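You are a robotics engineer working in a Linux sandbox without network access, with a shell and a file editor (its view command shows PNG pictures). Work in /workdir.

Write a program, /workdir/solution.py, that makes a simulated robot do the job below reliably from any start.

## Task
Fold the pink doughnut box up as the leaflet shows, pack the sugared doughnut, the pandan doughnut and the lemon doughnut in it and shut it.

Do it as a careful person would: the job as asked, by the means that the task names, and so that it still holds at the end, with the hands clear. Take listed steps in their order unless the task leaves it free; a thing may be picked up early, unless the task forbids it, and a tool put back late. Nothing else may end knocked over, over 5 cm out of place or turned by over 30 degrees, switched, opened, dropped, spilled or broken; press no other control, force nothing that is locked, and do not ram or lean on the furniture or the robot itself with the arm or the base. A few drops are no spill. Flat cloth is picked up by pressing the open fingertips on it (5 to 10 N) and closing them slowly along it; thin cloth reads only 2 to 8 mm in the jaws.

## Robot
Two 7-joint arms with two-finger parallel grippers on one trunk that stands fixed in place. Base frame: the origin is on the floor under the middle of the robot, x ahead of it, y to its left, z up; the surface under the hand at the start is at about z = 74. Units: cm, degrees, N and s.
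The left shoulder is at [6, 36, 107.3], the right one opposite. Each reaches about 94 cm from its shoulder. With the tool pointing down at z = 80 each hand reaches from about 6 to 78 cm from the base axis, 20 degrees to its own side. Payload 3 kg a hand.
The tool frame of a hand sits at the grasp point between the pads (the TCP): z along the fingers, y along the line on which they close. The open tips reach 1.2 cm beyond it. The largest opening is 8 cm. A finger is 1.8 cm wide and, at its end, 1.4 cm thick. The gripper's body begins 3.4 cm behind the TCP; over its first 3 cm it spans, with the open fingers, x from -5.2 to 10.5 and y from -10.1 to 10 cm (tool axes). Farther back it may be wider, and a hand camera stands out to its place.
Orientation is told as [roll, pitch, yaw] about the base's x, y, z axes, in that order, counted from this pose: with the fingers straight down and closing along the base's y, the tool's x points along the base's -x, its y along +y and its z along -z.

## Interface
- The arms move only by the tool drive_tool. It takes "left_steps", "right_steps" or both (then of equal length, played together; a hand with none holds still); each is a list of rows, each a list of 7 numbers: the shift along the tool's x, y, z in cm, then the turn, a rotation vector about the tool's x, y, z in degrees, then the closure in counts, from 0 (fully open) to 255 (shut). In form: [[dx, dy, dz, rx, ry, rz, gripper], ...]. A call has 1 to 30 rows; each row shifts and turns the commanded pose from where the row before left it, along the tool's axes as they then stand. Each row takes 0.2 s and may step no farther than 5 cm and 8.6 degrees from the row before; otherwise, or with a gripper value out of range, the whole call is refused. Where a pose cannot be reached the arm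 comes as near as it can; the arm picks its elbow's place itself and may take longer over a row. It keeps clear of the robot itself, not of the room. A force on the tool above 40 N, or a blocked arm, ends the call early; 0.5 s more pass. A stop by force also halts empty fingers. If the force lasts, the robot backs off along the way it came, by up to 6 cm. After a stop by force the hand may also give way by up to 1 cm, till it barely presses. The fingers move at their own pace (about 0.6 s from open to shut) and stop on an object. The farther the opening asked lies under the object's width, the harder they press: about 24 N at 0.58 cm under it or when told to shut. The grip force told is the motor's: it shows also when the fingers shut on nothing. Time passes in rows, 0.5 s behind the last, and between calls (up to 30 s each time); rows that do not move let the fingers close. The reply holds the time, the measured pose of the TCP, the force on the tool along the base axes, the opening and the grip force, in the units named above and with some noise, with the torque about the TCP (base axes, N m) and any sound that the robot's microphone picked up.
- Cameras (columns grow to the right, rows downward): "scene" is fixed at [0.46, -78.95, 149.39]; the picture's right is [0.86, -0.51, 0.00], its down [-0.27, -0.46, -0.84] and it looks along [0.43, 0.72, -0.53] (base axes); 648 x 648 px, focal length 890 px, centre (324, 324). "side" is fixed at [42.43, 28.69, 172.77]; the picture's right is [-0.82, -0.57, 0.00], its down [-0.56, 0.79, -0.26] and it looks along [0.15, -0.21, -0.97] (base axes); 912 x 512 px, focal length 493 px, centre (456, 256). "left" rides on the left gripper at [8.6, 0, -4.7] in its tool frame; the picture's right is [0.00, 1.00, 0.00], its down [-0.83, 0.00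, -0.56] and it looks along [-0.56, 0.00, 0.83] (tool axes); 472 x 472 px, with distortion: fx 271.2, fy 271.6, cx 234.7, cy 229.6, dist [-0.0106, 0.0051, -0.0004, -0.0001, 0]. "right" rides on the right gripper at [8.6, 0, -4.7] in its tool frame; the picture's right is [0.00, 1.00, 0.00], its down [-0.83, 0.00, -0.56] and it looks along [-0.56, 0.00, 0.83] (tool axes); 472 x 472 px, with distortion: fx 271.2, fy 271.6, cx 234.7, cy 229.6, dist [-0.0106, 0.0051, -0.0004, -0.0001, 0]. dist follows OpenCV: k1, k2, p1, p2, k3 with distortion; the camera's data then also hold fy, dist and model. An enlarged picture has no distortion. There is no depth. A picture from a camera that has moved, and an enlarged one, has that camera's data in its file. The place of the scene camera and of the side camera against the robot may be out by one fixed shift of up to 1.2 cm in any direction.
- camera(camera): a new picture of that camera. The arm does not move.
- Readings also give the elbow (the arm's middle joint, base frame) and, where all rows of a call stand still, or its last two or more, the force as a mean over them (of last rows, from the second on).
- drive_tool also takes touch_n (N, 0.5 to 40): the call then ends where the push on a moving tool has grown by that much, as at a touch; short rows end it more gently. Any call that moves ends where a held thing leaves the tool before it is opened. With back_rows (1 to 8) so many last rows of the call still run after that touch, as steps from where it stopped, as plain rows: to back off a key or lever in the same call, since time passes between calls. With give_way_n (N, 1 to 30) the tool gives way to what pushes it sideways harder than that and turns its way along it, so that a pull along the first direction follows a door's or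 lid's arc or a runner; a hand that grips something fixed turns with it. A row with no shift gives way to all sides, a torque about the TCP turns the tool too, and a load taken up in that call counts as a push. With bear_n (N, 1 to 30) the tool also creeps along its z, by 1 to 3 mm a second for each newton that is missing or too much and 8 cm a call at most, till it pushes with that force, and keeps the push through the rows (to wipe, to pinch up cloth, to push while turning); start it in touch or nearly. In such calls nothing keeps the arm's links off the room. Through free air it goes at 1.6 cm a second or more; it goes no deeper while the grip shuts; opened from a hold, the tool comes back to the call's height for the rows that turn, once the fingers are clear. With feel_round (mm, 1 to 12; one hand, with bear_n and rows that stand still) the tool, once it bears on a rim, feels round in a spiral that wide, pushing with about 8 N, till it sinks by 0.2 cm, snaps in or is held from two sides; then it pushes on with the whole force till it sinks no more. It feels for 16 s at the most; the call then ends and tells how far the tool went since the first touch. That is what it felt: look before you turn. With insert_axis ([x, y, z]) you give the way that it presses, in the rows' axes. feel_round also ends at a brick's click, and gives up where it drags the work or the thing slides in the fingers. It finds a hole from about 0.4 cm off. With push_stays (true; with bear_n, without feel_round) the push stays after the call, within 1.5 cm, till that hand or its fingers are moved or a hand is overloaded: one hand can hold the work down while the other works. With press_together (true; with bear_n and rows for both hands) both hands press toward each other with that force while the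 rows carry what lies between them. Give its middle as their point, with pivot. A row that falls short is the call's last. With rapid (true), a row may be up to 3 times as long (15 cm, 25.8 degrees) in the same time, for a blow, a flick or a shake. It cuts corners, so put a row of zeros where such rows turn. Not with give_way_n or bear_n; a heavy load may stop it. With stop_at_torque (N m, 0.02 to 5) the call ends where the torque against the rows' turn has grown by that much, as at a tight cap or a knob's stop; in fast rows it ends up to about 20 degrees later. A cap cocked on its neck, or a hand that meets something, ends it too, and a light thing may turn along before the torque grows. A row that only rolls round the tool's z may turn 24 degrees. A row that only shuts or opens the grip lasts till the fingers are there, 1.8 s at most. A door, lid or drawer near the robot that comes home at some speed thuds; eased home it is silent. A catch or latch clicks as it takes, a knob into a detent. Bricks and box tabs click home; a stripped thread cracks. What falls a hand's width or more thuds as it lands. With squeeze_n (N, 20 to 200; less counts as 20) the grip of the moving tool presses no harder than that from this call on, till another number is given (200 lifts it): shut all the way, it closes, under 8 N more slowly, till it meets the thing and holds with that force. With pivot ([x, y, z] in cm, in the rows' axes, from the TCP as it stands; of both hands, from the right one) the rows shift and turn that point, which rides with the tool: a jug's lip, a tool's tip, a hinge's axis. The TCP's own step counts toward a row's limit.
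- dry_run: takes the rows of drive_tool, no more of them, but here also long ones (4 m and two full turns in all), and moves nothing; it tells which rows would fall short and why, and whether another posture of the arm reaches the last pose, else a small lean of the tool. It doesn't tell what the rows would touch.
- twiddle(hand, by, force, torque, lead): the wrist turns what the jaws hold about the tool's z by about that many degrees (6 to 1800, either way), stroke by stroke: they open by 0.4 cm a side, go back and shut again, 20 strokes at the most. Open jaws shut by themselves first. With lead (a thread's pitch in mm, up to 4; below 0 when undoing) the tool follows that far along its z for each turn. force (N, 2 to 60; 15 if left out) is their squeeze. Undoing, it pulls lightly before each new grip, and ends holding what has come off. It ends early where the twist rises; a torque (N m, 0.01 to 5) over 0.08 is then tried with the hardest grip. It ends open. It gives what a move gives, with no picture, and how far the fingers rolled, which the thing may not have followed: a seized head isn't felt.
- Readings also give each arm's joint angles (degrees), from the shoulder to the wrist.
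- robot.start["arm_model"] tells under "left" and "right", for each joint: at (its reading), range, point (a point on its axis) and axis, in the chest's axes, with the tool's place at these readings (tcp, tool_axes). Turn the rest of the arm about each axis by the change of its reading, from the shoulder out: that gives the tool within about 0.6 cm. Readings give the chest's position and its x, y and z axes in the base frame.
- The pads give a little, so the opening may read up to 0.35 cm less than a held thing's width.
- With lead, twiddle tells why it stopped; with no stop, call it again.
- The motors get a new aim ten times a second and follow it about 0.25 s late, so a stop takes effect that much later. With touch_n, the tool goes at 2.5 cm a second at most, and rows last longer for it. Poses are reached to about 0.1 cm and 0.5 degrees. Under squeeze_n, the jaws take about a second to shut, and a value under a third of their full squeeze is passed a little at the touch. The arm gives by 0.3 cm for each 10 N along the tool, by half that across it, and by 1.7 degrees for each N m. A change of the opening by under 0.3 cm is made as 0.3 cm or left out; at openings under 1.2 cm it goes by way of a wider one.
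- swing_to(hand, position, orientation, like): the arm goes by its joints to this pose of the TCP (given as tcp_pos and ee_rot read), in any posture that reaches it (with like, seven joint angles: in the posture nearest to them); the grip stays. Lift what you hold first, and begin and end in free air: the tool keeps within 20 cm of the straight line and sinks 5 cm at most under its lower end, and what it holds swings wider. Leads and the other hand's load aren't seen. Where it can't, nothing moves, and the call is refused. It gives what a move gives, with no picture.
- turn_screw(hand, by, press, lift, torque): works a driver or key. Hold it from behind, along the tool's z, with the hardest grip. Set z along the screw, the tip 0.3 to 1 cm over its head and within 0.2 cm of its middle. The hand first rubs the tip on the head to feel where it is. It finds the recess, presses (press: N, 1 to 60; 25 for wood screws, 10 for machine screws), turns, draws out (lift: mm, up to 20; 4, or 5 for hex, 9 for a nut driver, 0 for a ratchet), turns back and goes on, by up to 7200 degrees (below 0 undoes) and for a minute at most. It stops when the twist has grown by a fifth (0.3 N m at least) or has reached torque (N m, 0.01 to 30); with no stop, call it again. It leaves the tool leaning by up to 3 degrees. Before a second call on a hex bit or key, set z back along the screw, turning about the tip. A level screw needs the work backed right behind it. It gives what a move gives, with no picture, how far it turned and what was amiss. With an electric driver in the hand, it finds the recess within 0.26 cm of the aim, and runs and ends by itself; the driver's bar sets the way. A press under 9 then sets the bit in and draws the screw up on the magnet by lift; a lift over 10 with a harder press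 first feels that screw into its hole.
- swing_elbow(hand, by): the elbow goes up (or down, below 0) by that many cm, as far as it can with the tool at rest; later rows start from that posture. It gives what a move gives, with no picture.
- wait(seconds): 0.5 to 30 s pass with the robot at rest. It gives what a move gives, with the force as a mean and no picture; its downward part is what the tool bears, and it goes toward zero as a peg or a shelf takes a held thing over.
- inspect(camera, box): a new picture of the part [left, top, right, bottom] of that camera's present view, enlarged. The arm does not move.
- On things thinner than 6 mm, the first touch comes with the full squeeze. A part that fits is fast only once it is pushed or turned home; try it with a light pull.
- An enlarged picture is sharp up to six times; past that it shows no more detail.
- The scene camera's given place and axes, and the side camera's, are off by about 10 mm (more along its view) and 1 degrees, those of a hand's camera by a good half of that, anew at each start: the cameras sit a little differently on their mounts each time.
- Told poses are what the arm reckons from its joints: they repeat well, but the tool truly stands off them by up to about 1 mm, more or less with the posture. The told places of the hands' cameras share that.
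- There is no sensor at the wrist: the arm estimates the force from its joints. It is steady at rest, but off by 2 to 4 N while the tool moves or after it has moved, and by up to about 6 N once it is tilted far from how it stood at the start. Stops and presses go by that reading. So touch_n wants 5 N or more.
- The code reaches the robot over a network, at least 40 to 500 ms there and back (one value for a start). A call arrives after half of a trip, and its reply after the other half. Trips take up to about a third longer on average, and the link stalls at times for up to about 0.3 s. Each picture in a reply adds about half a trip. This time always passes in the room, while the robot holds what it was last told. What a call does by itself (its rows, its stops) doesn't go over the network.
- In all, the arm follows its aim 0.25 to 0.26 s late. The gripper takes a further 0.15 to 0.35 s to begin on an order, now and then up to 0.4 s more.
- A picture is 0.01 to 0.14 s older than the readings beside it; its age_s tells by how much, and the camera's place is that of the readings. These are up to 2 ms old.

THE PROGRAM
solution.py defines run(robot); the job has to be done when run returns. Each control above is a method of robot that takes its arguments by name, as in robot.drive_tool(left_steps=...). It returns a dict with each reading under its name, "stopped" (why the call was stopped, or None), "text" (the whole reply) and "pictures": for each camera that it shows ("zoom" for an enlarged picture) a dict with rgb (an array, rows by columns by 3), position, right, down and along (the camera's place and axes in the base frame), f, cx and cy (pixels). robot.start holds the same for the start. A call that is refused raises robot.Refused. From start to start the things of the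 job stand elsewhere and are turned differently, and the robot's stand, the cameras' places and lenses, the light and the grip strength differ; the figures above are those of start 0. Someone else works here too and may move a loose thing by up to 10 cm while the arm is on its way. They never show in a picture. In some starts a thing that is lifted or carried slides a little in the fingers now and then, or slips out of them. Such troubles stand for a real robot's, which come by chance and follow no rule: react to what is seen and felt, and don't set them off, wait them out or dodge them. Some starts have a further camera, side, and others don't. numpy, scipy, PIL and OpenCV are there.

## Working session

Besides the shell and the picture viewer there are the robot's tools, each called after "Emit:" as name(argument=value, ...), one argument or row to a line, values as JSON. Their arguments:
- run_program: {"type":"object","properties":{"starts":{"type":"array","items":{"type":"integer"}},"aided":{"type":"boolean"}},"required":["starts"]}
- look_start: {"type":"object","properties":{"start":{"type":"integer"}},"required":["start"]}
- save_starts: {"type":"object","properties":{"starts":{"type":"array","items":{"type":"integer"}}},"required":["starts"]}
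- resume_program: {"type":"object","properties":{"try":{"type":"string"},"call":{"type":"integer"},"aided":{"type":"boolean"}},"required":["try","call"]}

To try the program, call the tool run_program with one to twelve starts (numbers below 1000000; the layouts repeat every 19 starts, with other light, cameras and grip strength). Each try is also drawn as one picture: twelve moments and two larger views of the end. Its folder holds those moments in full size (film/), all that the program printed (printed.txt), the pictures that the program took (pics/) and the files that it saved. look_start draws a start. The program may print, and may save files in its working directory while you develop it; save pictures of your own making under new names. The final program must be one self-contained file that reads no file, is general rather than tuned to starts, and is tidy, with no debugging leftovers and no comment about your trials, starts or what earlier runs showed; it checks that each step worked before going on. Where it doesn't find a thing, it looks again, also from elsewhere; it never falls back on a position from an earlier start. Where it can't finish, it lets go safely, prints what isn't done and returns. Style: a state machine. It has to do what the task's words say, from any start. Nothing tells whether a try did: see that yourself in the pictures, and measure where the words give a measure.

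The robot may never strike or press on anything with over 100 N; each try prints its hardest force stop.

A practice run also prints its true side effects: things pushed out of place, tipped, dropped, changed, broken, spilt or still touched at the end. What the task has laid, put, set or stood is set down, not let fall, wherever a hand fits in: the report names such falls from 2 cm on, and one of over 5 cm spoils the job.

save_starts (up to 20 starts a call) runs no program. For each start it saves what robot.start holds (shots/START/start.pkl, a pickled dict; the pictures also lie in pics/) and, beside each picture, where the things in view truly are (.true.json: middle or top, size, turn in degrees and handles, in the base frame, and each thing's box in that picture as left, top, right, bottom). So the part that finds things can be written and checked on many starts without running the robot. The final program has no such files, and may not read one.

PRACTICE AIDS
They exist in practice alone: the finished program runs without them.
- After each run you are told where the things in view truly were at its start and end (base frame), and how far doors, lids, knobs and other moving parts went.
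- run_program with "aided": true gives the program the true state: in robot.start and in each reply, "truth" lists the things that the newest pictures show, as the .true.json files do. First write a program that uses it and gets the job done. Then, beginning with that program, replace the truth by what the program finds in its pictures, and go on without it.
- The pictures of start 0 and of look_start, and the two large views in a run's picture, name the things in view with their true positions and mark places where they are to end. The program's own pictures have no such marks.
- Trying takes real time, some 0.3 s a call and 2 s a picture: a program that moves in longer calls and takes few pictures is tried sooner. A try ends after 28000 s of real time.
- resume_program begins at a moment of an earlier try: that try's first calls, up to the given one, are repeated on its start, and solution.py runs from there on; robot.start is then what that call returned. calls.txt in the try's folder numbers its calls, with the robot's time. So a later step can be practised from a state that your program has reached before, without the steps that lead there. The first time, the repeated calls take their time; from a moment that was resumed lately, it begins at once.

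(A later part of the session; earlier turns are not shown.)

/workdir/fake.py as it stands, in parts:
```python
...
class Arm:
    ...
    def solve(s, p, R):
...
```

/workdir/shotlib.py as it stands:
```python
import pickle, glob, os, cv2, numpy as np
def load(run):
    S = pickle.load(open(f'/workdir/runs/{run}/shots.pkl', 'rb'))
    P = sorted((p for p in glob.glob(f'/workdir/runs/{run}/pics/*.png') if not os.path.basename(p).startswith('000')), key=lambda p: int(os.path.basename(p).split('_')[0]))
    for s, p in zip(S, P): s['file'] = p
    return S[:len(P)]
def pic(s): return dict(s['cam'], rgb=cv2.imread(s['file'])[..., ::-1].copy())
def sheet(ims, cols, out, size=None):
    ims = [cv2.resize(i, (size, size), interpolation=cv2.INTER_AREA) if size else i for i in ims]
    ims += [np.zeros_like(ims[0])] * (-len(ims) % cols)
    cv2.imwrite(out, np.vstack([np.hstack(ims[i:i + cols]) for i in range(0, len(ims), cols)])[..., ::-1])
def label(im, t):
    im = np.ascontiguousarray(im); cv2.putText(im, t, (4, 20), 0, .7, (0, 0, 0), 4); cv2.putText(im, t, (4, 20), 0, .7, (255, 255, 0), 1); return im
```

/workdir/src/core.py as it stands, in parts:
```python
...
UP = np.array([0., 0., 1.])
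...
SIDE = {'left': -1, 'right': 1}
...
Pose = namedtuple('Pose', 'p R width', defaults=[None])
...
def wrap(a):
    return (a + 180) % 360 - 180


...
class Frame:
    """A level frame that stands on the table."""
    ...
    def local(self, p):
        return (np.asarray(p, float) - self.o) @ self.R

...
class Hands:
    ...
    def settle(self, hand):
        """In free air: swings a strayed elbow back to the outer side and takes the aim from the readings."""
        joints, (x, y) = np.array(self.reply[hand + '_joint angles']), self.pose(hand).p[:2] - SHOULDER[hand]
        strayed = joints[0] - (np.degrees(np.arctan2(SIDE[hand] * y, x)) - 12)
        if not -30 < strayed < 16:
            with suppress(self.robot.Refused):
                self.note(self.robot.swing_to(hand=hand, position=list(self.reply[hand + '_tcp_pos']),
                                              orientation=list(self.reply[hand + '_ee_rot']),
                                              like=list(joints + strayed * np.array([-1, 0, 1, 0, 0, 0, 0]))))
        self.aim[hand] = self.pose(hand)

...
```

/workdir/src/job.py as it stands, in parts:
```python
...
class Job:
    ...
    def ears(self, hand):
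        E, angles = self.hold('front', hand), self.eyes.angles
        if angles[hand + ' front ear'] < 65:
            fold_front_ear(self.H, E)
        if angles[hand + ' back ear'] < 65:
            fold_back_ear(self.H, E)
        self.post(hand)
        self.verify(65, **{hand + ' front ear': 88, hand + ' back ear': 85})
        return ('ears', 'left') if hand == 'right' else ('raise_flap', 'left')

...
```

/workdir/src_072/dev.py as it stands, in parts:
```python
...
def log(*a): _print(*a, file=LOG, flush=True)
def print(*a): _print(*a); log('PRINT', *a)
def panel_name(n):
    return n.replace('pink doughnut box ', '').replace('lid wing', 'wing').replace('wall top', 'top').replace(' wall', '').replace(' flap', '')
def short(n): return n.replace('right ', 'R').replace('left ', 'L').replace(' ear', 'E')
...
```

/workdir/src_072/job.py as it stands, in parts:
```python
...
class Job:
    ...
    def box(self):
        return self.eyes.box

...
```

View /tmp/a.png

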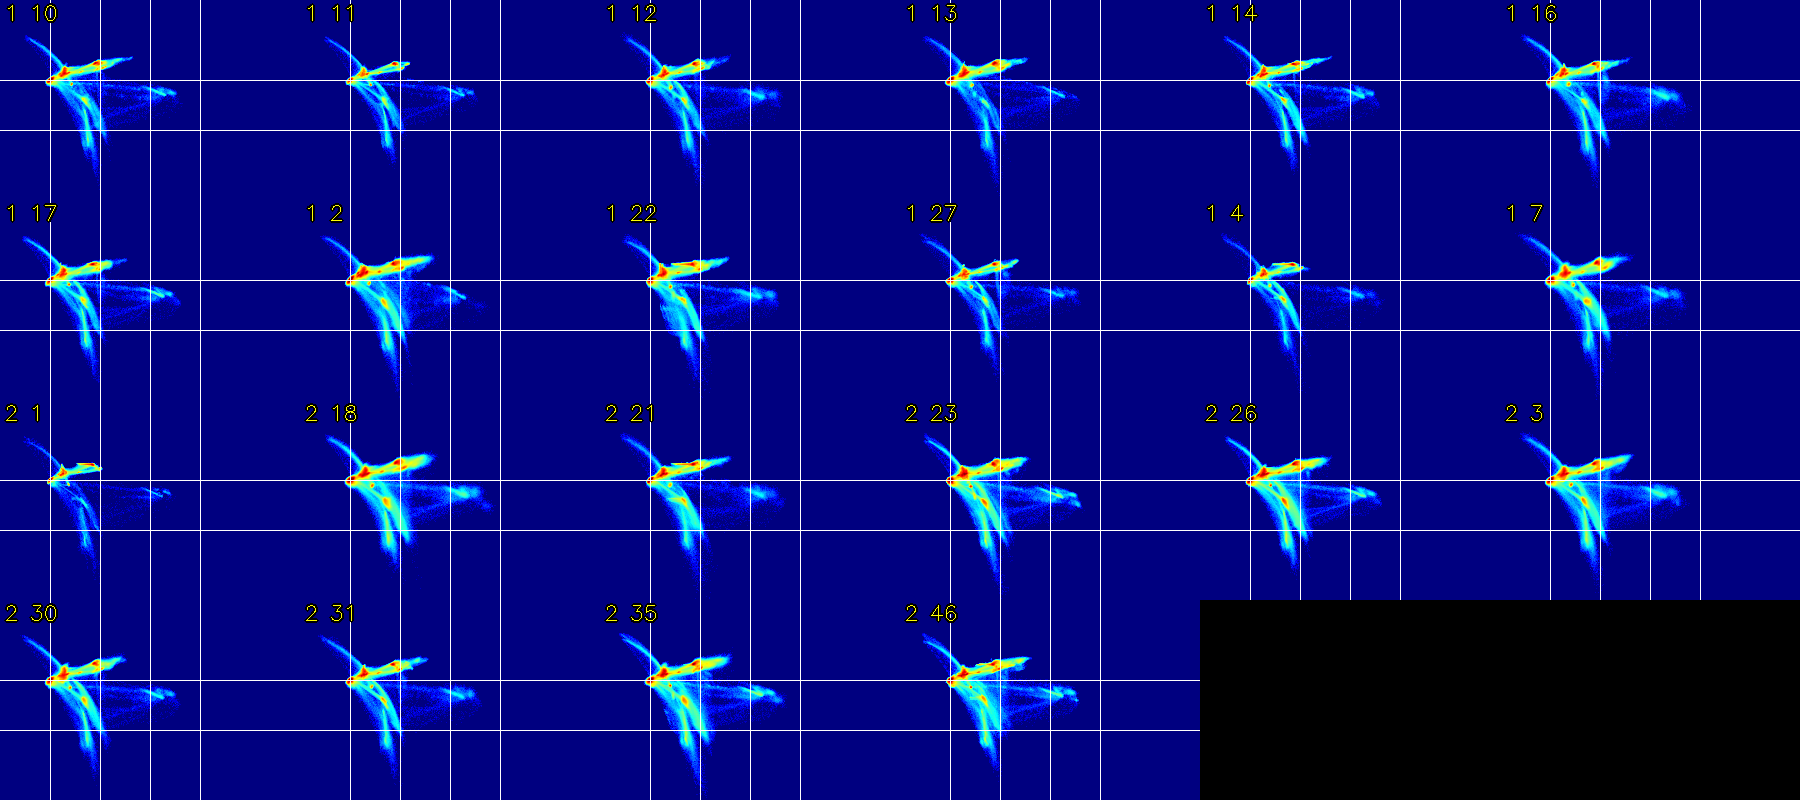

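```bash
cd /workdir; cat > src/eyes.py <<'E'


# ---------------------------------------------------------------- the box's panels
TABLE, HALF = 74., .125    # the table's height and half the card's thickness


def panels():
    """name: (parent, a point on the hinge, the hinge's axis, outline), all in the flat blank."""
    def strip(x0, x1, y0, y1):
        return [(x0, y0), (x1, y0), (x1, y1), (x0, y1)]
    ear = [(10.5, 11.95), (13.3, 11.75), (15.75, 10.35), (15.75, 6.4), (15.35, 6), (10.5, 6)]
    wing = [(9.7, 22.45), (15.3, 20.45), (15.3, 17.05), (13.3, 14.4), (12.3, 13.4), (10.7, 12.55), (9.7, 12.4)]
    tuck = [(9.27, 23.11), (9.27, 26.6), (8.57, 28.3), (6.87, 29)]
    found = {'base': (None, (0, 0), (1, 0), strip(-10.82, 10.82, -5.65, 5.65)),
             'front': ('base', (0, -5.65), (-1, 0), strip(-10.5, 10.5, -5.65, -12.15)),
             'back': ('base', (0, 5.65), (1, 0), strip(-10.5, 10.5, 5.65, 12.16)),
             'lid': ('back', (0, 12.16), (1, 0), strip(-9.7, 9.7, 12.16, 23.11)),
             'tuck': ('lid', (0, 23.11), (1, 0), tuck + [(-x, y) for x, y in tuck[::-1]])}
    for hand, k in SIDE.items():
        for name, parent, outline in (('front ear', 'front', [(x, -y) for x, y in ear]), ('back ear', 'back', ear),
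                                      ('wing', 'lid', wing), ('outer', 'base', strip(10.82, 17.34, -5.8, 5.8)),
                                      ('top', hand + ' outer', strip(17.34, 18, -5.4, 5.4)),
                                      ('inner', hand + ' top', [(18, -5.4), (24.4, -5.1), (24.4, 5.1), (18, 5.4)])):
            found[f'{hand} {name}'] = parent, (k * outline[0][0], 0), (0, -k), [(k * x, y) for x, y in outline]
    return found


PANELS = panels()
OWNER = np.array([i for i, panel in enumerate(PANELS.values()) for _ in panel[3]])
CORNERS = np.array([(x, y, HALF) for panel in PANELS.values() for x, y in panel[3]])
OUTLINES = {name: np.flatnonzero(OWNER == i) for i, name in enumerate(PANELS)}
NEXT = np.concatenate([np.roll(outline, -1) for outline in OUTLINES.values()])


def shape(state):
    """The corners of all panels and their normals in the base frame. A state holds x, y, yaw and the panels' angles."""
    placed = {None: (cv2.Rodrigues(UP * np.radians(state['yaw']))[0], np.array([state['x'], state['y'], TABLE]))}
    for name, (parent, point, axis, _) in PANELS.items():
        R, origin = placed[parent]
        turn = R @ cv2.Rodrigues(np.radians(state[name]) * np.array([*axis, 0.]))[0]
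        placed[name] = turn, origin + (R - turn) @ [*point, HALF]
    R, origin = (np.array([placed[name][i] for name in PANELS])[OWNER] for i in (0, 1))
    return np.einsum('nij,nj->ni', R, CORNERS) + origin, R[:, :, 2]


# ---------------------------------------------------------------- pictures
def blurred(image, sigma):
    return cv2.GaussianBlur(image.astype(np.float32), (0, 0), sigma)


def sample(image, uv):
    """The picture's values at these places, and 0 outside it."""
    rows = uv.astype(np.float32).reshape(len(uv), -1, 2)
    return cv2.remap(image, rows, None, cv2.INTER_LINEAR).reshape(uv.shape[:-1] + image.shape[2:])


class View:
    """A picture from a hand's camera, sorted by colour. Colours are taken against the table's own green."""

    def __init__(self, hand, picture):
        self.hand, self.error = hand, np.zeros(6)
        self.place, self.axes = np.array(picture['position']), np.array([picture[k] for k in ('right', 'down', 'along')])
        self.K = np.array([[picture['f'], 0, picture['cx']], [0, picture.get('fy', picture['f']), picture['cy']], [0, 0, 1]])
        self.rgb = blurred(cv2.undistort(picture['rgb'], self.K, np.array(picture.get('dist', np.zeros(5)))), .7) + 4
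        red, green, blue = np.log(self.rgb).transpose(2, 0, 1)
        red, blue, light = red - green, blue - green, self.rgb.max(2) / np.percentile(self.rgb.max(2), 70)
        greenest = (light > .4) & (red < np.percentile(red[light > .4], 30))
        self.red, self.blue = red - np.median(red[greenest]), blue - np.median(blue[greenest])
        self.table = ((np.hypot(self.red, self.blue) < .075) & (light > .25)).astype(np.float32)
        self.pink = ((abs(self.red - .56) < .34) & (self.blue > .03 + .06 * self.red) & (light > .15)).astype(np.float32)
        self.worth = cv2.resize(1.25 * self.pink - .75 * self.table - .25, None, None, .5, .5, cv2.INTER_AREA)
        self.contrast = blurred(np.hypot(*np.gradient(green)), .8)
        self.rim, self.outward = self.find_rim()

    def find_rim(self):
        """The points where pink card borders on the table, and the directions out of the card there."""
        border = self.pink - cv2.erode(self.pink, np.array([[0, 1, 0], [1, 1, 1], [0, 1, 0]], np.uint8))
        points = np.argwhere(border)[::2, ::-1].astype(float)
        if not len(points):
            return points, points
        outward = -sample(np.dstack(np.gradient(blurred(self.pink, 1.5))[::-1]), points)
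        outward /= np.linalg.norm(outward, axis=1, keepdims=True) + 1e-6
        across = points[:, None] + np.arange(-2, 4.1, .5)[:, None] * outward[:, None]
        excess = sample(self.rgb[..., 1] * np.expm1(self.red), across)
        good = (sample(self.pink, across[:, 0]) > .9) & (sample(self.table, across[:, -1]) > .9)
        inside = np.clip(excess[good] / excess[good, :4].mean(1, keepdims=True), 0, 1).sum(1) / 2 - 2.25
        return points[good] + inside[:, None] * outward[good], outward[good]

    def camera(self):
        """Its place and axes, corrected for the way it sits on its mount."""
        return self.place + self.error[:3] @ self.axes, cv2.Rodrigues(np.radians(self.error[3:]))[0] @ self.axes

    def project(self, points):
        place, axes = self.camera()
        seen = (points - place) @ axes.T @ self.K.T
        return seen[..., :2] / np.maximum(seen[..., 2:], 1)

    def ground(self, uv, z=TABLE):
        place, axes = self.camera()
        rays = np.c_[uv, np.ones(len(uv))] @ np.linalg.inv(self.K).T @ axes
        return place + rays * (z - place[2]) / np.minimum(rays[:, 2:], -.05)

    def outline(self, corners, normals):
        """Where the corners of those faces show that are turned to the camera."""
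        facing = np.sign(np.sum(normals * (self.place - corners), axis=1, keepdims=True))
        return self.project(corners + HALF * facing * normals)

    def cover(self, uv, shrink=1):
        mask, fixed = np.zeros([n // shrink for n in self.pink.shape], np.uint8), (16 * ((uv + .5) / shrink - .5)).astype(np.int32)
        for outline in OUTLINES.values():
            cv2.fillPoly(mask, [fixed[outline]], 1, shift=4)
        return mask

    def match(self, uv, within):
        """Pairs the points of the rim with the nearest edges on the outside of the drawn box."""
        along = uv[NEXT] - uv
        length = np.linalg.norm(along, axis=1) + 1e-6
        part = np.clip(np.sum((self.rim[:, None] - uv) * along, axis=2) / length ** 2, 0, 1)
        foot = uv + part[..., None] * along
        covered = sample(self.cover(uv), foot + 2.5 * self.outward[:, None])
        gap = np.linalg.norm(self.rim[:, None] - foot, axis=2)
        gap[(covered > 0) | (abs(self.outward @ along.T) > .5 * length) | (length < 3)] = np.inf
        near = gap.min(1) < within
        return self.rim[near], gap.argmin(1)[near]


# ---------------------------------------------------------------- fitting the panels to pictures
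PLACE = ('x', 'y', 'yaw')


def overlap(views, state):
    """Pink inside the drawn box counts for a state, table inside it against."""
    solid = shape(state)
    return sum(cv2.mean(v.worth * v.cover(v.outline(*solid), 2))[0] * v.worth.size for v in views)


def climb(views, state, step):
    """Shifts and turns the box in ever smaller steps for as long as it overlaps better."""
    best = overlap(views, state)
    while step > .3:
        tries = [{**state, key: state[key] + k * step * size} for key, size in zip(PLACE, (1, 1, 4)) for k in (-1, 1)]
        scores = [overlap(views, s) for s in tries]
        if max(scores) > best:
            best, state = max(scores), tries[np.argmax(scores)]
        else:
            step /= 2
    return best, state


def search(views, state):
    """Tries the box in all turns on the two largest patches of pink card."""
    view = max(views, key=lambda v: len(v.rim))
    count, patches, _, middles = cv2.connectedComponentsWithStats(view.pink.astype(np.uint8))
    rims = np.bincount(sample(patches.astype(np.float32), np.round(view.rim - 2 * view.outward)).astype(int), minlength=count)
    starts = []
    for patch in np.argsort(-rims[1:])[:2] + 1:
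        for yaw in range(-180, 180, 20):
            middle = shape({**state, 'x': 0, 'y': 0, 'yaw': yaw})[0].mean(0)
            x, y, _ = view.ground(middles[patch][None], middle[2])[0] - middle
            starts.append({**state, 'x': x, 'y': y, 'yaw': yaw})
    starts.sort(key=lambda s: -overlap(views, s))
    return max((climb(views, s, 4) for s in [state] + starts[:10]), key=lambda tried: tried[0])[1]


def scan(views, state, panel):
    """The panel's angle that best explains the pink areas and the sharp cut edges in the pictures."""
    edges, parts = OUTLINES[panel][:-1], np.linspace(.05, .95, 10)[:, None, None]

    def score(angle):
        trial = {**state, panel: angle}
        solid = shape(trial)
        length = np.linalg.norm(solid[0][NEXT[edges]] - solid[0][edges], axis=1)
        points = solid[0][edges] + parts * (solid[0][NEXT[edges]] - solid[0][edges])
        sharp = sum(np.minimum(sample(v.contrast, v.project(points)), .2).mean(0) @ length for v in views)
        return overlap(views, trial) + SHARP * sharp - .15 * abs(angle - state[panel])
    return max(np.arange(-63 if panel == 'lid' else 0, 121, 3.), key=score)
SHARP = 40


def refine(views, state, slack, errors):
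    """Least squares between rims and edges. slack tells how far each value of the state is free to go;
    errors are those of the cameras, which are adjusted too where slack names their hand."""
    keys, hands = [k for k in slack if k in state], [h for h in SIDE if h in slack]
    scale = np.r_[[slack[k] for k in keys], np.repeat([slack[h] for h in hands], 6)]
    first, x = np.array([state[k] for k in keys]), np.zeros(len(scale))

    def outlines(x):
        state.update(zip(keys, first + (x * scale)[:len(keys)]))
        errors.update(zip(hands, (x * scale)[len(keys):].reshape(-1, 6)))
        solid = shape(state)
        for view in views:
            view.error = errors[view.hand]
        return [view.outline(*solid) for view in views]

    def misses(x):
        found = []
        for uv, (points, edges) in zip(outlines(x), pairs):
            (u, v), (du, dv) = (points - uv[edges]).T, (uv[NEXT[edges]] - uv[edges]).T
            found.append((u * dv - v * du) / np.hypot(du, dv))
        return np.concatenate(found)
    for within in (14, 10, 7, 5, 3.5, 2.5, 2.5):
        pairs = [view.match(uv, within) for view, uv in zip(views, outlines(x))]
        miss = misses(x)
        slope = np.array([(misses(x + 1e-3 * step) - miss) / 1e-3 for step in np.eye(len(x))])
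        weighted = slope / (1 + (3 * miss / within) ** 2) / 2
        x = x - np.linalg.solve(weighted @ slope.T + np.eye(len(x)), weighted @ miss + x)
    return [len(view.match(uv, 1.5)[0]) / max(len(view.rim), 1) for view, uv in zip(views, outlines(x))]
E
cat > /tmp/vt.py <<'E'
import sys; sys.path.insert(0,'/workdir')
import shotlib as L, numpy as np, cv2, glob, os, time
exec(open('/workdir/src/core.py').read()); exec(open('/workdir/src/eyes.py').read())
np.set_printoptions(precision=2, suppress=True, linewidth=200)
def pn(n): return n.replace('pink doughnut box ', '').replace('lid wing', 'wing').replace('wall top', 'top').replace(' wall', '').replace(' flap', '')
def truth(s):
    t=s['known']['pink doughnut box']; st={n:0. for n in PANELS}
    st.update({pn(n):t['now'] for n,t in s['known'].items() if 'now' in t}); st.update(x=t['centre'][0],y=t['centre'][1],yaw=t['yaw']); return st
def draw(v,st,z=1,col=(255,255,0)):
    im=cv2.resize(np.clip(v.rgb,0,255).astype(np.uint8),None,None,z,z,cv2.INTER_CUBIC); uv=v.outline(*shape(st))
    f=lambda p:(16*((p+.5)*z-.5)).astype(np.int32)
    for o in OUTLINES.values(): cv2.polylines(im,[f(uv[o])],True,col,1,cv2.LINE_AA,4)
    for p in v.rim: cv2.circle(im,tuple(f(p).tolist()),12,(0,0,255),-1,cv2.LINE_AA,4)
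    return im
RUNS=[os.path.basename(p) for p in sorted(glob.glob('/workdir/runs/072_*')+glob.glob('/workdir/runs/071_*'))]
E
cat > /tmp/c2.py <<'E'
exec(open('/tmp/vt.py').read())
ims=[]
for r in RUNS:
    S=L.load(r); t0=time.time(); V=[View(s['hand'],L.pic(s)) for s in S[:6]]; t1=time.time()
    st=search(V[:2],dict({n:0. for n in PANELS},x=45,y=20,yaw=-90)); T=truth(S[5]); t2=time.time()
    d0=[st[k]-T[k] for k in PLACE]
    E={h:np.zeros(6) for h in SIDE}
    q=refine(V,st,dict(x=3,y=3,yaw=10,left=.6,right=.6),E)
    print(r,np.array(d0),np.array([st[k]-T[k] for k in PLACE]),E['left'],E['right'],np.array(q),np.round([t1-t0,t2-t1,time.time()-t2],1))
    if r=='072_start23': ims=[draw(v,st,2) for v in V[:4]]
L.sheet(ims,2,'/tmp/a.png')
E
python3 /tmp/c2.py
```

```text
071_start10 [-0.28 -0.46  0.  ] [-0.09 -0.13 -0.15] [-0.47 -0.11  0.69  0.11 -0.46  0.43] [-0.14 -0.34 -0.68  0.2  -0.51 -0.5 ] [0.95 0.91 0.93 0.88 0.93 0.96] [0.3 0.6 0.2]
071_start11 [-0.91 -0.25  0.  ] [0.02 0.04 0.14] [ 0.51  1.19  0.47 -0.4   0.26  0.06] [-0.36  0.43  0.09  0.18  0.52  0.67] [0.97 0.93 0.93 0.93 0.93 0.95] [0.2 0.5 0.2]
071_start12 [-0.03  0.08  1.  ] [-0.17 -0.07  0.38] [-0.04  0.31  0.78 -0.21 -0.12  0.35] [ 0.2  -0.76  0.49 -0.17  0.1  -0.22] [0.91 0.9  0.94 0.89 0.92 0.94] [0.3 0.5 0.3]
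071_start13 [-0.29  0.09 -1.  ] [ 0.07 -0.09 -0.4 ] [-0.26  0.45 -0.2   0.18 -0.42 -0.37] [-0.13  0.06  1.08 -0.41  0.12 -0.24] [0.95 0.95 0.89 0.89 0.89 0.92] [0.3 0.4 0.2]
071_start14 [-0.3  0.   0. ] [-0.06  0.17 -0.32] [ 0.43  0.4  -0.18  0.05 -0.05  0.1 ] [ 0.4   0.29  0.26 -0.35  0.04  0.47] [0.97 0.92 0.95 0.94 0.93 0.84] [0.2 0.4 0.2]
071_start16 [-0.68  0.32  1.  ] [0.05 0.06 0.55] [ 0.15  0.28  0.7   0.22  0.72 -0.13] [-0.22 -0.07  0.77  0.49 -0.87 -0.05] [0.94 0.91 0.92 0.88 0.96 0.9 ] [0.3 0.3 0.2]
071_start17 [-0.13 -0.74  0.  ] [ 0.02 -0.   -0.35] [-0.02 -0.14 -0.15 -0.2  -0.16 -0.09] [ 0.83  0.34 -0.3  -0.13 -0.26  0.17] [0.94 0.91 0.91 0.91 0.94 0.95] [0.2 0.3 0.2]
071_start2 [ 0.  -0.5  1. ] [-0.1  -0.04  0.54] [ 0.04  0.03 -1.04 -0.19 -0.25 -0.19] [ 0.74  0.11  1.23 -0.16 -0.3   0.56] [0.93 0.95 0.9  0.9  0.94 0.93] [0.2 0.4 0.2]
071_start22 [ 0.47 -0.47  0.  ] [-0.13 -0.04 -0.21] [ 0.43 -0.21 -0.65 -0.19 -0.12 -0.25] [ 0.36 -0.44  0.07 -0.2  -0.18 -0.57] [0.93 0.94 0.87 0.93 0.96 0.96] [0.2 0.3 0.2]
071_start27 [ 0.48 -0.43 -1.  ] [-0.05 -0.05  0.23] [ 0.12 -0.37 -0.67  0.04 -0.37  0.51] [ 0.05  0.46 -0.75 -0.34 -0.72  0.11] [0.96 0.95 0.94 0.91 0.94 0.95] [0.2 0.3 0.2]
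071_start4 [0.22 0.11 1.  ] [ 0.03  0.04 -0.13] [ 0.19  0.33  0.59 -0.71  0.1  -0.01] [-0.07 -0.11 -0.46 -0.05  0.24  0.05] [0.94 0.89 0.86 0.92 0.91 0.95] [0.2 0.3 0.2]
071_start7 [-0.4  0.1  1. ] [-0.05 -0.17  0.5 ] [-0.44  0.56  0.97 -0.27 -0.03 -0.54] [ 0.31 -0.03  0.12 -0.3  -0.08 -0.  ] [0.94 0.95 0.85 0.9  0.91 0.89] [0.2 0.4 0.2]
072_start1 [ 0.12 -0.2   0.  ] [ 0.1  -0.1   0.14] [ 0.67 -0.05  0.41 -0.03  0.77 -0.76] [ 0.67  0.4   1.1  -0.02 -0.13  0.01] [0.98 0.93 0.91 0.88 0.91 0.94] [0.3 0.4 0.2]
072_start18 [ 0.86 -0.9   0.  ] [ 0.03 -0.03 -0.66] [ 0.79  0.14 -0.38 -0.89  0.15 -0.54] [ 0.49 -0.15  0.17  0.25  0.32 -0.52] [0.94 0.88 0.9  0.95 0.9  0.95] [0.3 0.3 0.2]
072_start21 [-0.22 -0.01  1.  ] [-0.06  0.11  0.56] [-0.08  0.46 -0.17  0.48  0.14  0.01] [ 0.62  0.61  0.15 -0.87  0.34  0.04] [0.89 0.95 0.85 0.92 0.92 0.9 ] [0.2 0.4 0.2]
072_start23 [-0.05  0.   -1.  ] [ 0.03 -0.06 -0.37] [-0.33 -0.01 -0.32  0.25 -0.43 -0.45] [-0.49 -0.04 -0.27 -0.06 -0.48 -0.12] [0.96 0.94 0.89 0.91 0.96 0.93] [0.2 0.4 0.2]
072_start26 [-0.04  0.19  1.  ] [-0.06 -0.21  0.31] [-0.79  0.32  0.02 -0.27 -0.16 -0.07] [-0.39 -0.52 -0.43  0.17 -0.08 -0.54] [0.97 0.95 0.9  0.93 0.95 0.94] [0.3 0.7 0.2]
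072_start3 [-0.43  0.82  0.  ] [ 0.03 -0.05  0.21] [-0.28  0.41  0.53 -0.31  0.74  0.2 ] [-0.31  0.22 -0.31  0.53 -0.17 -0.02] [0.94 0.94 0.88 0.91 0.96 0.94] [0.2 0.4 0.2]
072_start30 [-0.89  0.42  0.  ] [0.03 0.12 0.22] [-0.11  0.47  0.38  0.27  0.28 -0.35] [ 0.1   0.39 -0.72  0.77 -0.69  0.41] [0.94 0.94 0.94 0.97 0.93 0.96] [0.3 0.4 0.2]
072_start31 [ 0.51  0.36 -1.  ] [-0.07  0.05  0.16] [-0.23  0.04  0.46 -0.49  0.5  -0.4 ] [ 0.08 -0.05  0.19 -0.35 -0.12  0.6 ] [0.96 0.95 0.95 0.9  0.93 0.91] [0.2 0.6 0.4]
072_start35 [-0.53  0.69  1.  ] [-0.08  0.07  0.36] [-0.58  0.27  0.96 -0.2  -0.12  0.01] [-0.23  0.47  0.69 -0.65  0.31  0.16] [0.93 0.91 0.94 0.88 0.92 0.93] [0.3 0.5 0.4]
072_start46 [-0.35 -0.12  1.  ] [-0.04  0.06  0.1 ] [-0.08 -0.23  0.7   0.23 -0.02 -0.57] [ 0.05  0.45 -0.04  0.15 -0.22  0.26] [0.95 0.93 0.94 0.87 0.92 0.94] [0.4 0.8 0.3]
```

View /tmp/a.png

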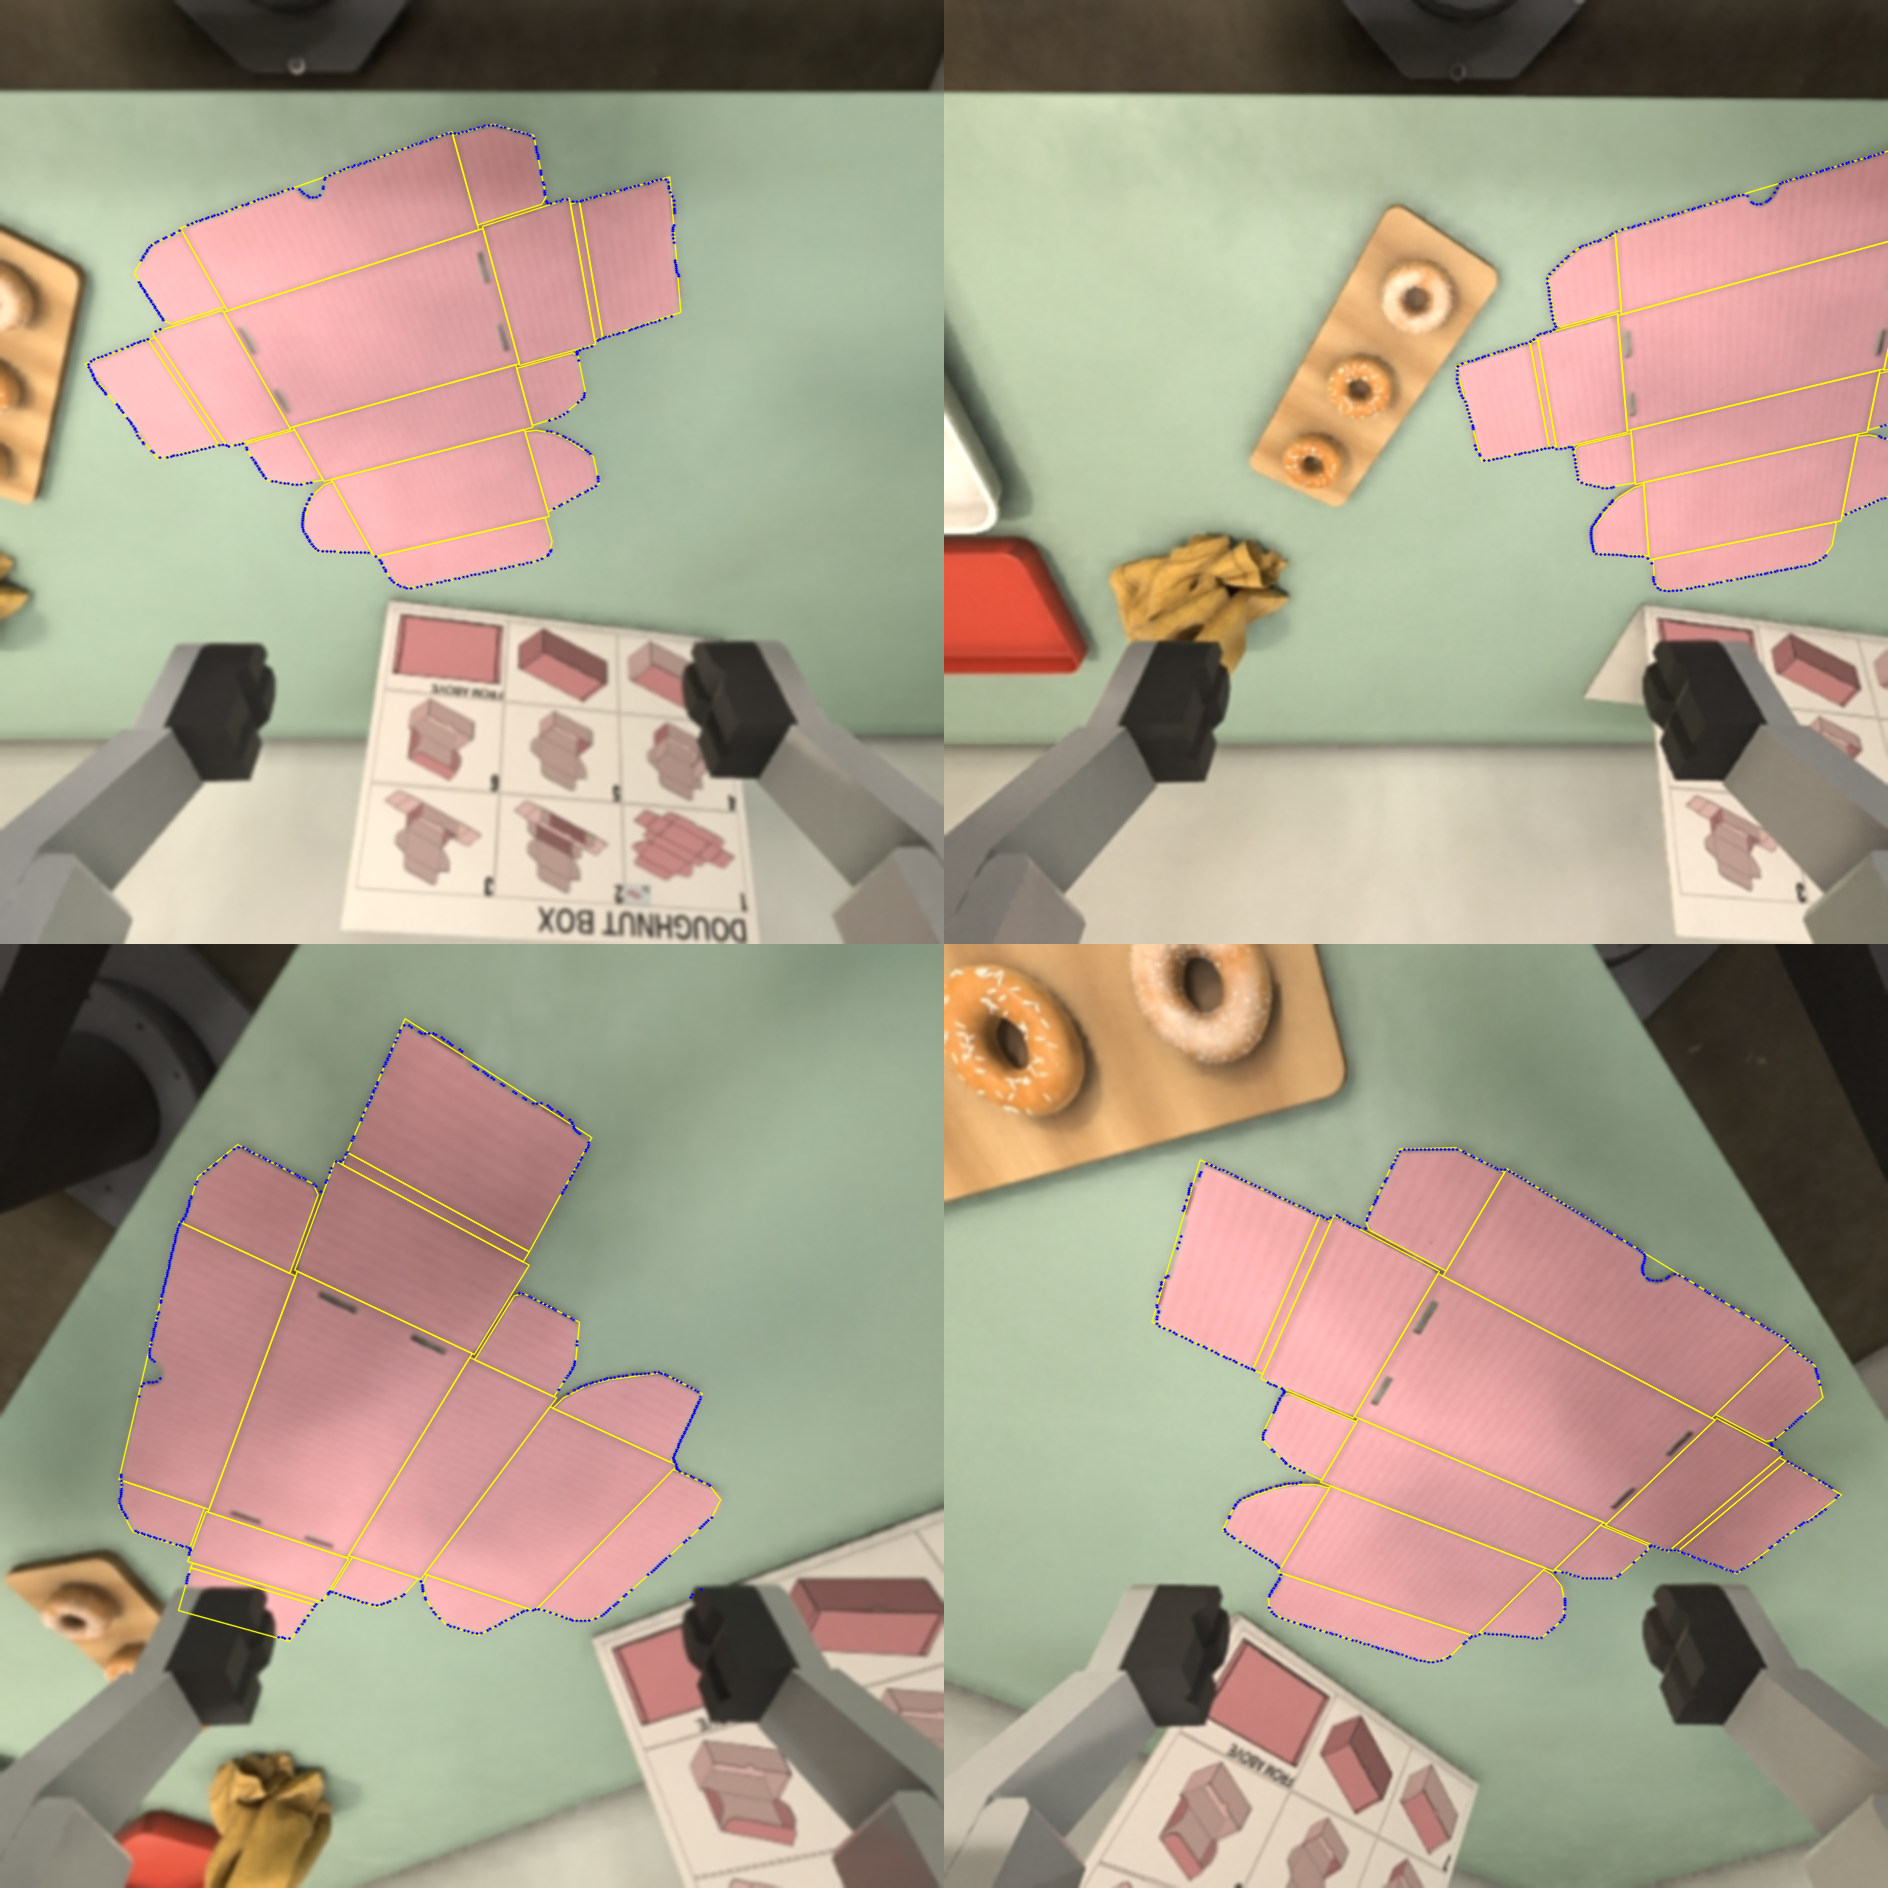

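```bash
cd /workdir; cat >> src/eyes.py <<'E'


class Eyes:
    """What the hands' cameras know of the box and the doughnuts."""

    def __init__(self, robot, H):
        self.robot, self.H, self.errors = robot, H, {hand: np.zeros(6) for hand in SIDE}
        self.box, self.angles, self.loose = None, dict.fromkeys(PANELS, 0.), set()
        self.far, self.doughnuts = None, {}

    def view(self, hand):
        view = View(hand, self.robot.camera(camera=hand)['pictures'][hand])
        view.error = self.errors[hand]
        return view

    def views(self):
        """Pictures from the hands that are high enough to see the whole box."""
        views = [self.view(hand) for hand in SIDE if self.H.pose(hand).p[2] > TABLE + 20]
        return [view for view in views if len(view.rim) > 20]

    def state(self):
        box = self.box or Frame([0, 0, TABLE], 0)
        return {**self.angles, 'x': box.o[0], 'y': box.o[1], 'yaw': box.yaw}

    def accept(self, state):
        self.box = Frame([state['x'], state['y'], TABLE], wrap(state['yaw']))
        self.angles.update({name: state[name] for name in PANELS})

    def expect(self, **angles):
        self.angles.update(angles)
        self.loose.update(angles)

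    def lock(self, **angles):
        self.angles.update(angles)
        self.loose.difference_update(angles)

    def fit(self, views, state, unknown):
        for panel in 2 * unknown:
            state[panel] = scan(views, state, panel)
            state = climb(views, state, 1)[1]
        slack = {'x': 2, 'y': 2, 'yaw': 8, **dict.fromkeys(sorted(self.loose), 5)}
        return min(refine(views, state, slack, self.errors)), state

    def look(self, *unknown):
        """Finds the box again, and the angles of these panels."""
        views = self.views()
        if views:
            quality, state = self.fit(views, climb(views, self.state(), 2)[1], unknown)
            self.quality = quality; self.last = views
            self.accept(state)
E
cat >> /tmp/vt.py <<'E'
class Rep:
    def __init__(s): s.group=[]
    def camera(s,camera): return {'pictures':{camera:L.pic([g for g in s.group if g['hand']==camera][0])}}
    def pose(s,h):
        g=[g for g in s.group if g['hand']==h]; return Pose(*g[0]['pose']) if g else Pose(np.zeros(3),np.eye(3))
def groups(S):
    G=[]
    for i,s in enumerate(S):
        s['i']=i
        if G and G[-1][-1]['n']==s['n']-1 and G[-1][-1]['hand']=='left' and s['hand']=='right' and G[-1][-1]['tag']==s['tag']: G[-1].append(s)
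        else: G.append([s])
    return G
def begin(r):
    S=L.load(r); R=Rep(); E=Eyes(R,R); V=[View(s['hand'],L.pic(s)) for s in S[:6]]
    st=search(V[:2],E.state()); refine(V,st,dict(x=3,y=3,yaw=10,left=.6,right=.6),E.errors); E.accept(st)
    return S,R,E,V
def replay(r,show=None):
    S,R,E,V=begin(r); rng=np.random.default_rng(1)
    for g in groups(S)[3:]:
        tag=g[0]['tag']; T=truth(g[-1]); R.group=g; free={}
        if 'find_d' in tag or all(s['pose'][0][2]<94 for s in g): continue
        hand=[s['hand'] for s in g if s['pose'][0][2]>94][-1]
        if tag.startswith('raise_front/verify'): free=dict(front=25)
        if tag.startswith('front_wall/verify'): free=dict(front=87)
        if tag.startswith('back_wall/verify'): free=dict(back=86); E.loose|={'lid','tuck'}
        if tag.startswith('ears/verify'): free={hand+' front ear':88,hand+' back ear':85}
        if tag.startswith('raise_flap/verify'): free={hand+' outer':35}
        if tag.startswith('side_wall/verify') or tag.startswith('recover'):
            for h in SIDE:
                if T[h+' outer']>80 and T[h+' inner']>70: E.lock(**{h+' '+p:90 for p in ('outer','top','inner','front ear','back ear')},front=90,back=90)
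                elif T[h+' outer']>5:
                    free[h+' outer']=90 if 'side' in tag else E.angles[h+' outer']
                    if T[h+' top']>20: E.expect(**{h+' top':45,h+' inner':68})
        if tag.startswith('recover'): free.update({n:E.angles[n] for n in E.loose})
        if tag.startswith('wing/verify'): free={hand+' wing':92}
        if tag.startswith('tuck/look'): free=dict(lid=-38,tuck=77)
        if tag.startswith('shut/verify'): free=dict(lid=90); E.lock(tuck=90)
        if tag.endswith('tow/look'): E.box=Frame([T['x']+rng.normal()*.7,T['y']+rng.normal()*.7,74],T['yaw']+rng.normal()*3)
        E.expect(**free); t0=time.time()
        try: E.look(*free)
        except Trouble as e: print('TROUBLE',e)
        st=E.state()
        d=Frame([T['x'],T['y'],74],T['yaw']).local(E.box.o)[:2]; dy=wrap(st['yaw']-T['yaw'])
        bad={n:f'{st[n]:.0f}/{T[n]:.0f}' for n in PANELS if abs(st[n]-T[n])>6 and not(T[n]>75 and st[n]==90) or n in free}
        yield dict(run=r,i=g[0]['i'],tag=tag,n=len(E.last),d=d,dy=dy,q=E.quality,bad=bad,t=time.time()-t0,st=st,T=T,E=E,free=free)
def line(o): return f"{o['run'][2:].replace('_start',':')} {o['i']} {o['tag']} n{o['n']} {o['d']} {o['dy']:.1f} q{o['q']:.2f} t{o['t']:.1f} "+' '.join(f"{n.replace('right ','R').replace('left ','L')}={v}" for n,v in o['bad'].items())
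E
cat > /tmp/c3.py <<'E'
exec(open('/tmp/vt.py').read())
for r in sys.argv[1:]:
    for o in replay(r): print(line(o))
E
python3 /tmp/c3.py 072_start23
```

```text
2:23 6 raise_front/at_front/approach n1 [0.09 0.01] -0.4 q0.95 t0.1 
2:23 7 raise_front/verify/look n2 [ 0.01 -0.02] -0.6 q0.92 t0.3 front=1/1
2:23 9 recover/look n2 [-0.01 -0.02] -0.6 q0.94 t0.3 front=1/1
2:23 11 raise_front/at_front/approach n1 [0.05 0.03] -0.7 q0.93 t0.1 
2:23 12 raise_front/verify/look n2 [0.04 0.01] -0.4 q0.94 t0.3 front=25/26
2:23 14 front_wall/at_front/approach n1 [0.1  0.03] -0.5 q0.94 t0.1 
2:23 15 front_wall/verify/look n2 [ 0.   -0.02] -0.3 q0.94 t0.3 front=84/86
2:23 17 turn_blank/tow/hold n1 [ 0.1  -0.01] -0.2 q0.97 t0.1 
2:23 19 turn_blank/tow/hold n1 [ 0.15 -0.04] -0.1 q0.98 t0.1 
2:23 20 turn_blank/tow/look n2 [-0.05  0.07] -0.2 q0.93 t0.2 
2:23 22 back_wall/approach/look n1 [-0.01  0.07] -0.2 q0.94 t0.1 
2:23 23 back_wall/verify/look n2 [ 0.02 -0.07] -0.5 q0.85 t0.3 back=91/88 Lback ear=0/-10 Rback ear=0/-11
2:23 25 square_blank/tow/hold n1 [ 0.09 -0.11] -0.4 q0.91 t0.1 Lback ear=0/-10 Rback ear=0/-11
2:23 27 square_blank/tow/hold n1 [ 0.08 -0.07] -0.5 q0.91 t0.1 front=82/90 Lback ear=0/-10 Rback ear=0/-10
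2:23 28 square_blank/tow/look n2 [0.1  0.02] -0.1 q0.80 t0.2 lid=20/14 Lback ear=0/-10 Rback ear=0/-10
2:23 30 ears/hold/approach n1 [ 0.13 -0.03] -0.0 q0.90 t0.1 lid=20/14 Lback ear=0/-10 Rback ear=0/-10
2:23 32 ears/hold/look n1 [ 0.17 -0.11] 0.2 q0.86 t0.1 lid=22/14 Lback ear=0/-10 Rback ear=0/-10
2:23 33 ears/verify/look n1 [0.05 0.05] 0.3 q0.95 t0.2 Lback ear=0/-10 Rfront ear=90/93 Rback ear=87/83
2:23 34 ears/hold/approach n1 [ 0.05 -0.02] -0.2 q0.87 t0.1 Lback ear=0/-10
2:23 36 ears/hold/look n1 [0.05 0.03] -0.3 q0.89 t0.1 Lback ear=0/-10
2:23 37 ears/verify/look n1 [ 0.04 -0.04] -0.4 q0.97 t0.2 Lfront ear=87/91 Lback ear=81/80
2:23 38 raise_flap/verify/look n1 [ 0.04 -0.08] -0.5 q0.97 t0.2 Louter=36/33
2:23 39 side_wall/verify/look n2 [ 0.04 -0.1 ] 0.2 q0.72 t0.1 
2:23 41 raise_flap/hold/approach n1 [ 0.04 -0.06] 0.1 q0.81 t0.1 
2:23 43 raise_flap/hold/look n1 [ 0.05 -0.02] 0.2 q0.96 t0.1 
2:23 44 raise_flap/verify/look n1 [0.24 0.05] -0.0 q0.95 t0.2 Router=35/29 Rtop=0/8
2:23 45 side_wall/verify/look n2 [ 0.02 -0.15] 0.4 q0.86 t0.1 Rwing=0/101
2:23 47 bring_near/tow/hold n1 [ 0.1  -0.13] 0.0 q0.78 t0.1 Rwing=0/101
2:23 49 bring_near/tow/hold n1 [ 0.14 -0.11] -0.2 q0.82 t0.1 Rwing=0/101
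2:23 50 bring_near/tow/look n2 [ 0.12 -0.07] 0.2 q0.90 t0.2 Rwing=0/101
2:23 52 wing/hold/approach n1 [ 0.13 -0.05] -0.2 q0.80 t0.1 Rwing=0/101
2:23 54 wing/hold/look n1 [ 0.11 -0.13] -0.1 q0.84 t0.1 Rwing=0/101
2:23 55 wing/verify/look n1 [0.06 0.04] 0.4 q0.96 t0.2 Rwing=104/101
2:23 56 wing/hold/approach n1 [ 0.07 -0.26] -0.6 q0.97 t0.1 
2:23 58 wing/hold/look n1 [-0.03 -0.3 ] -0.9 q0.96 t0.1 
2:23 59 wing/verify/look n1 [ 0.09 -0.16] -0.8 q0.92 t0.2 Lwing=89/92
2:23 60 tuck/look n2 [ 0.07 -0.08] -0.5 q0.95 t0.4 lid=-45/-44 tuck=68/68
2:23 65 pack/put/look n1 [ 0.07 -0.14] -0.6 q0.91 t0.1 
2:23 66 pack/put/look n1 [ 0.04 -0.12] -0.7 q0.97 t0.1 
2:23 72 pack/put/look n1 [ 0.03 -0.13] -0.7 q0.91 t0.1 
2:23 73 pack/put/look n1 [ 0.01 -0.05] -0.8 q0.96 t0.1 
2:23 79 pack/put/look n1 [ 0.07 -0.14] -0.6 q0.93 t0.1 
2:23 80 pack/put/look n1 [ 0.05 -0.13] -0.8 q0.94 t0.1 
2:23 83 shut/look n2 [ 0.05 -0.11] -0.7 q0.96 t0.2 
2:23 85 shut/hold/approach n1 [ 0.07 -0.14] -0.7 q0.97 t0.1 
2:23 87 shut/hold/look n1 [ 0.09 -0.16] -0.7 q0.95 t0.1 
2:23 88 shut/verify/look n2 [ 0.1  -0.12] -0.8 q0.98 t0.3 lid=83/91
```

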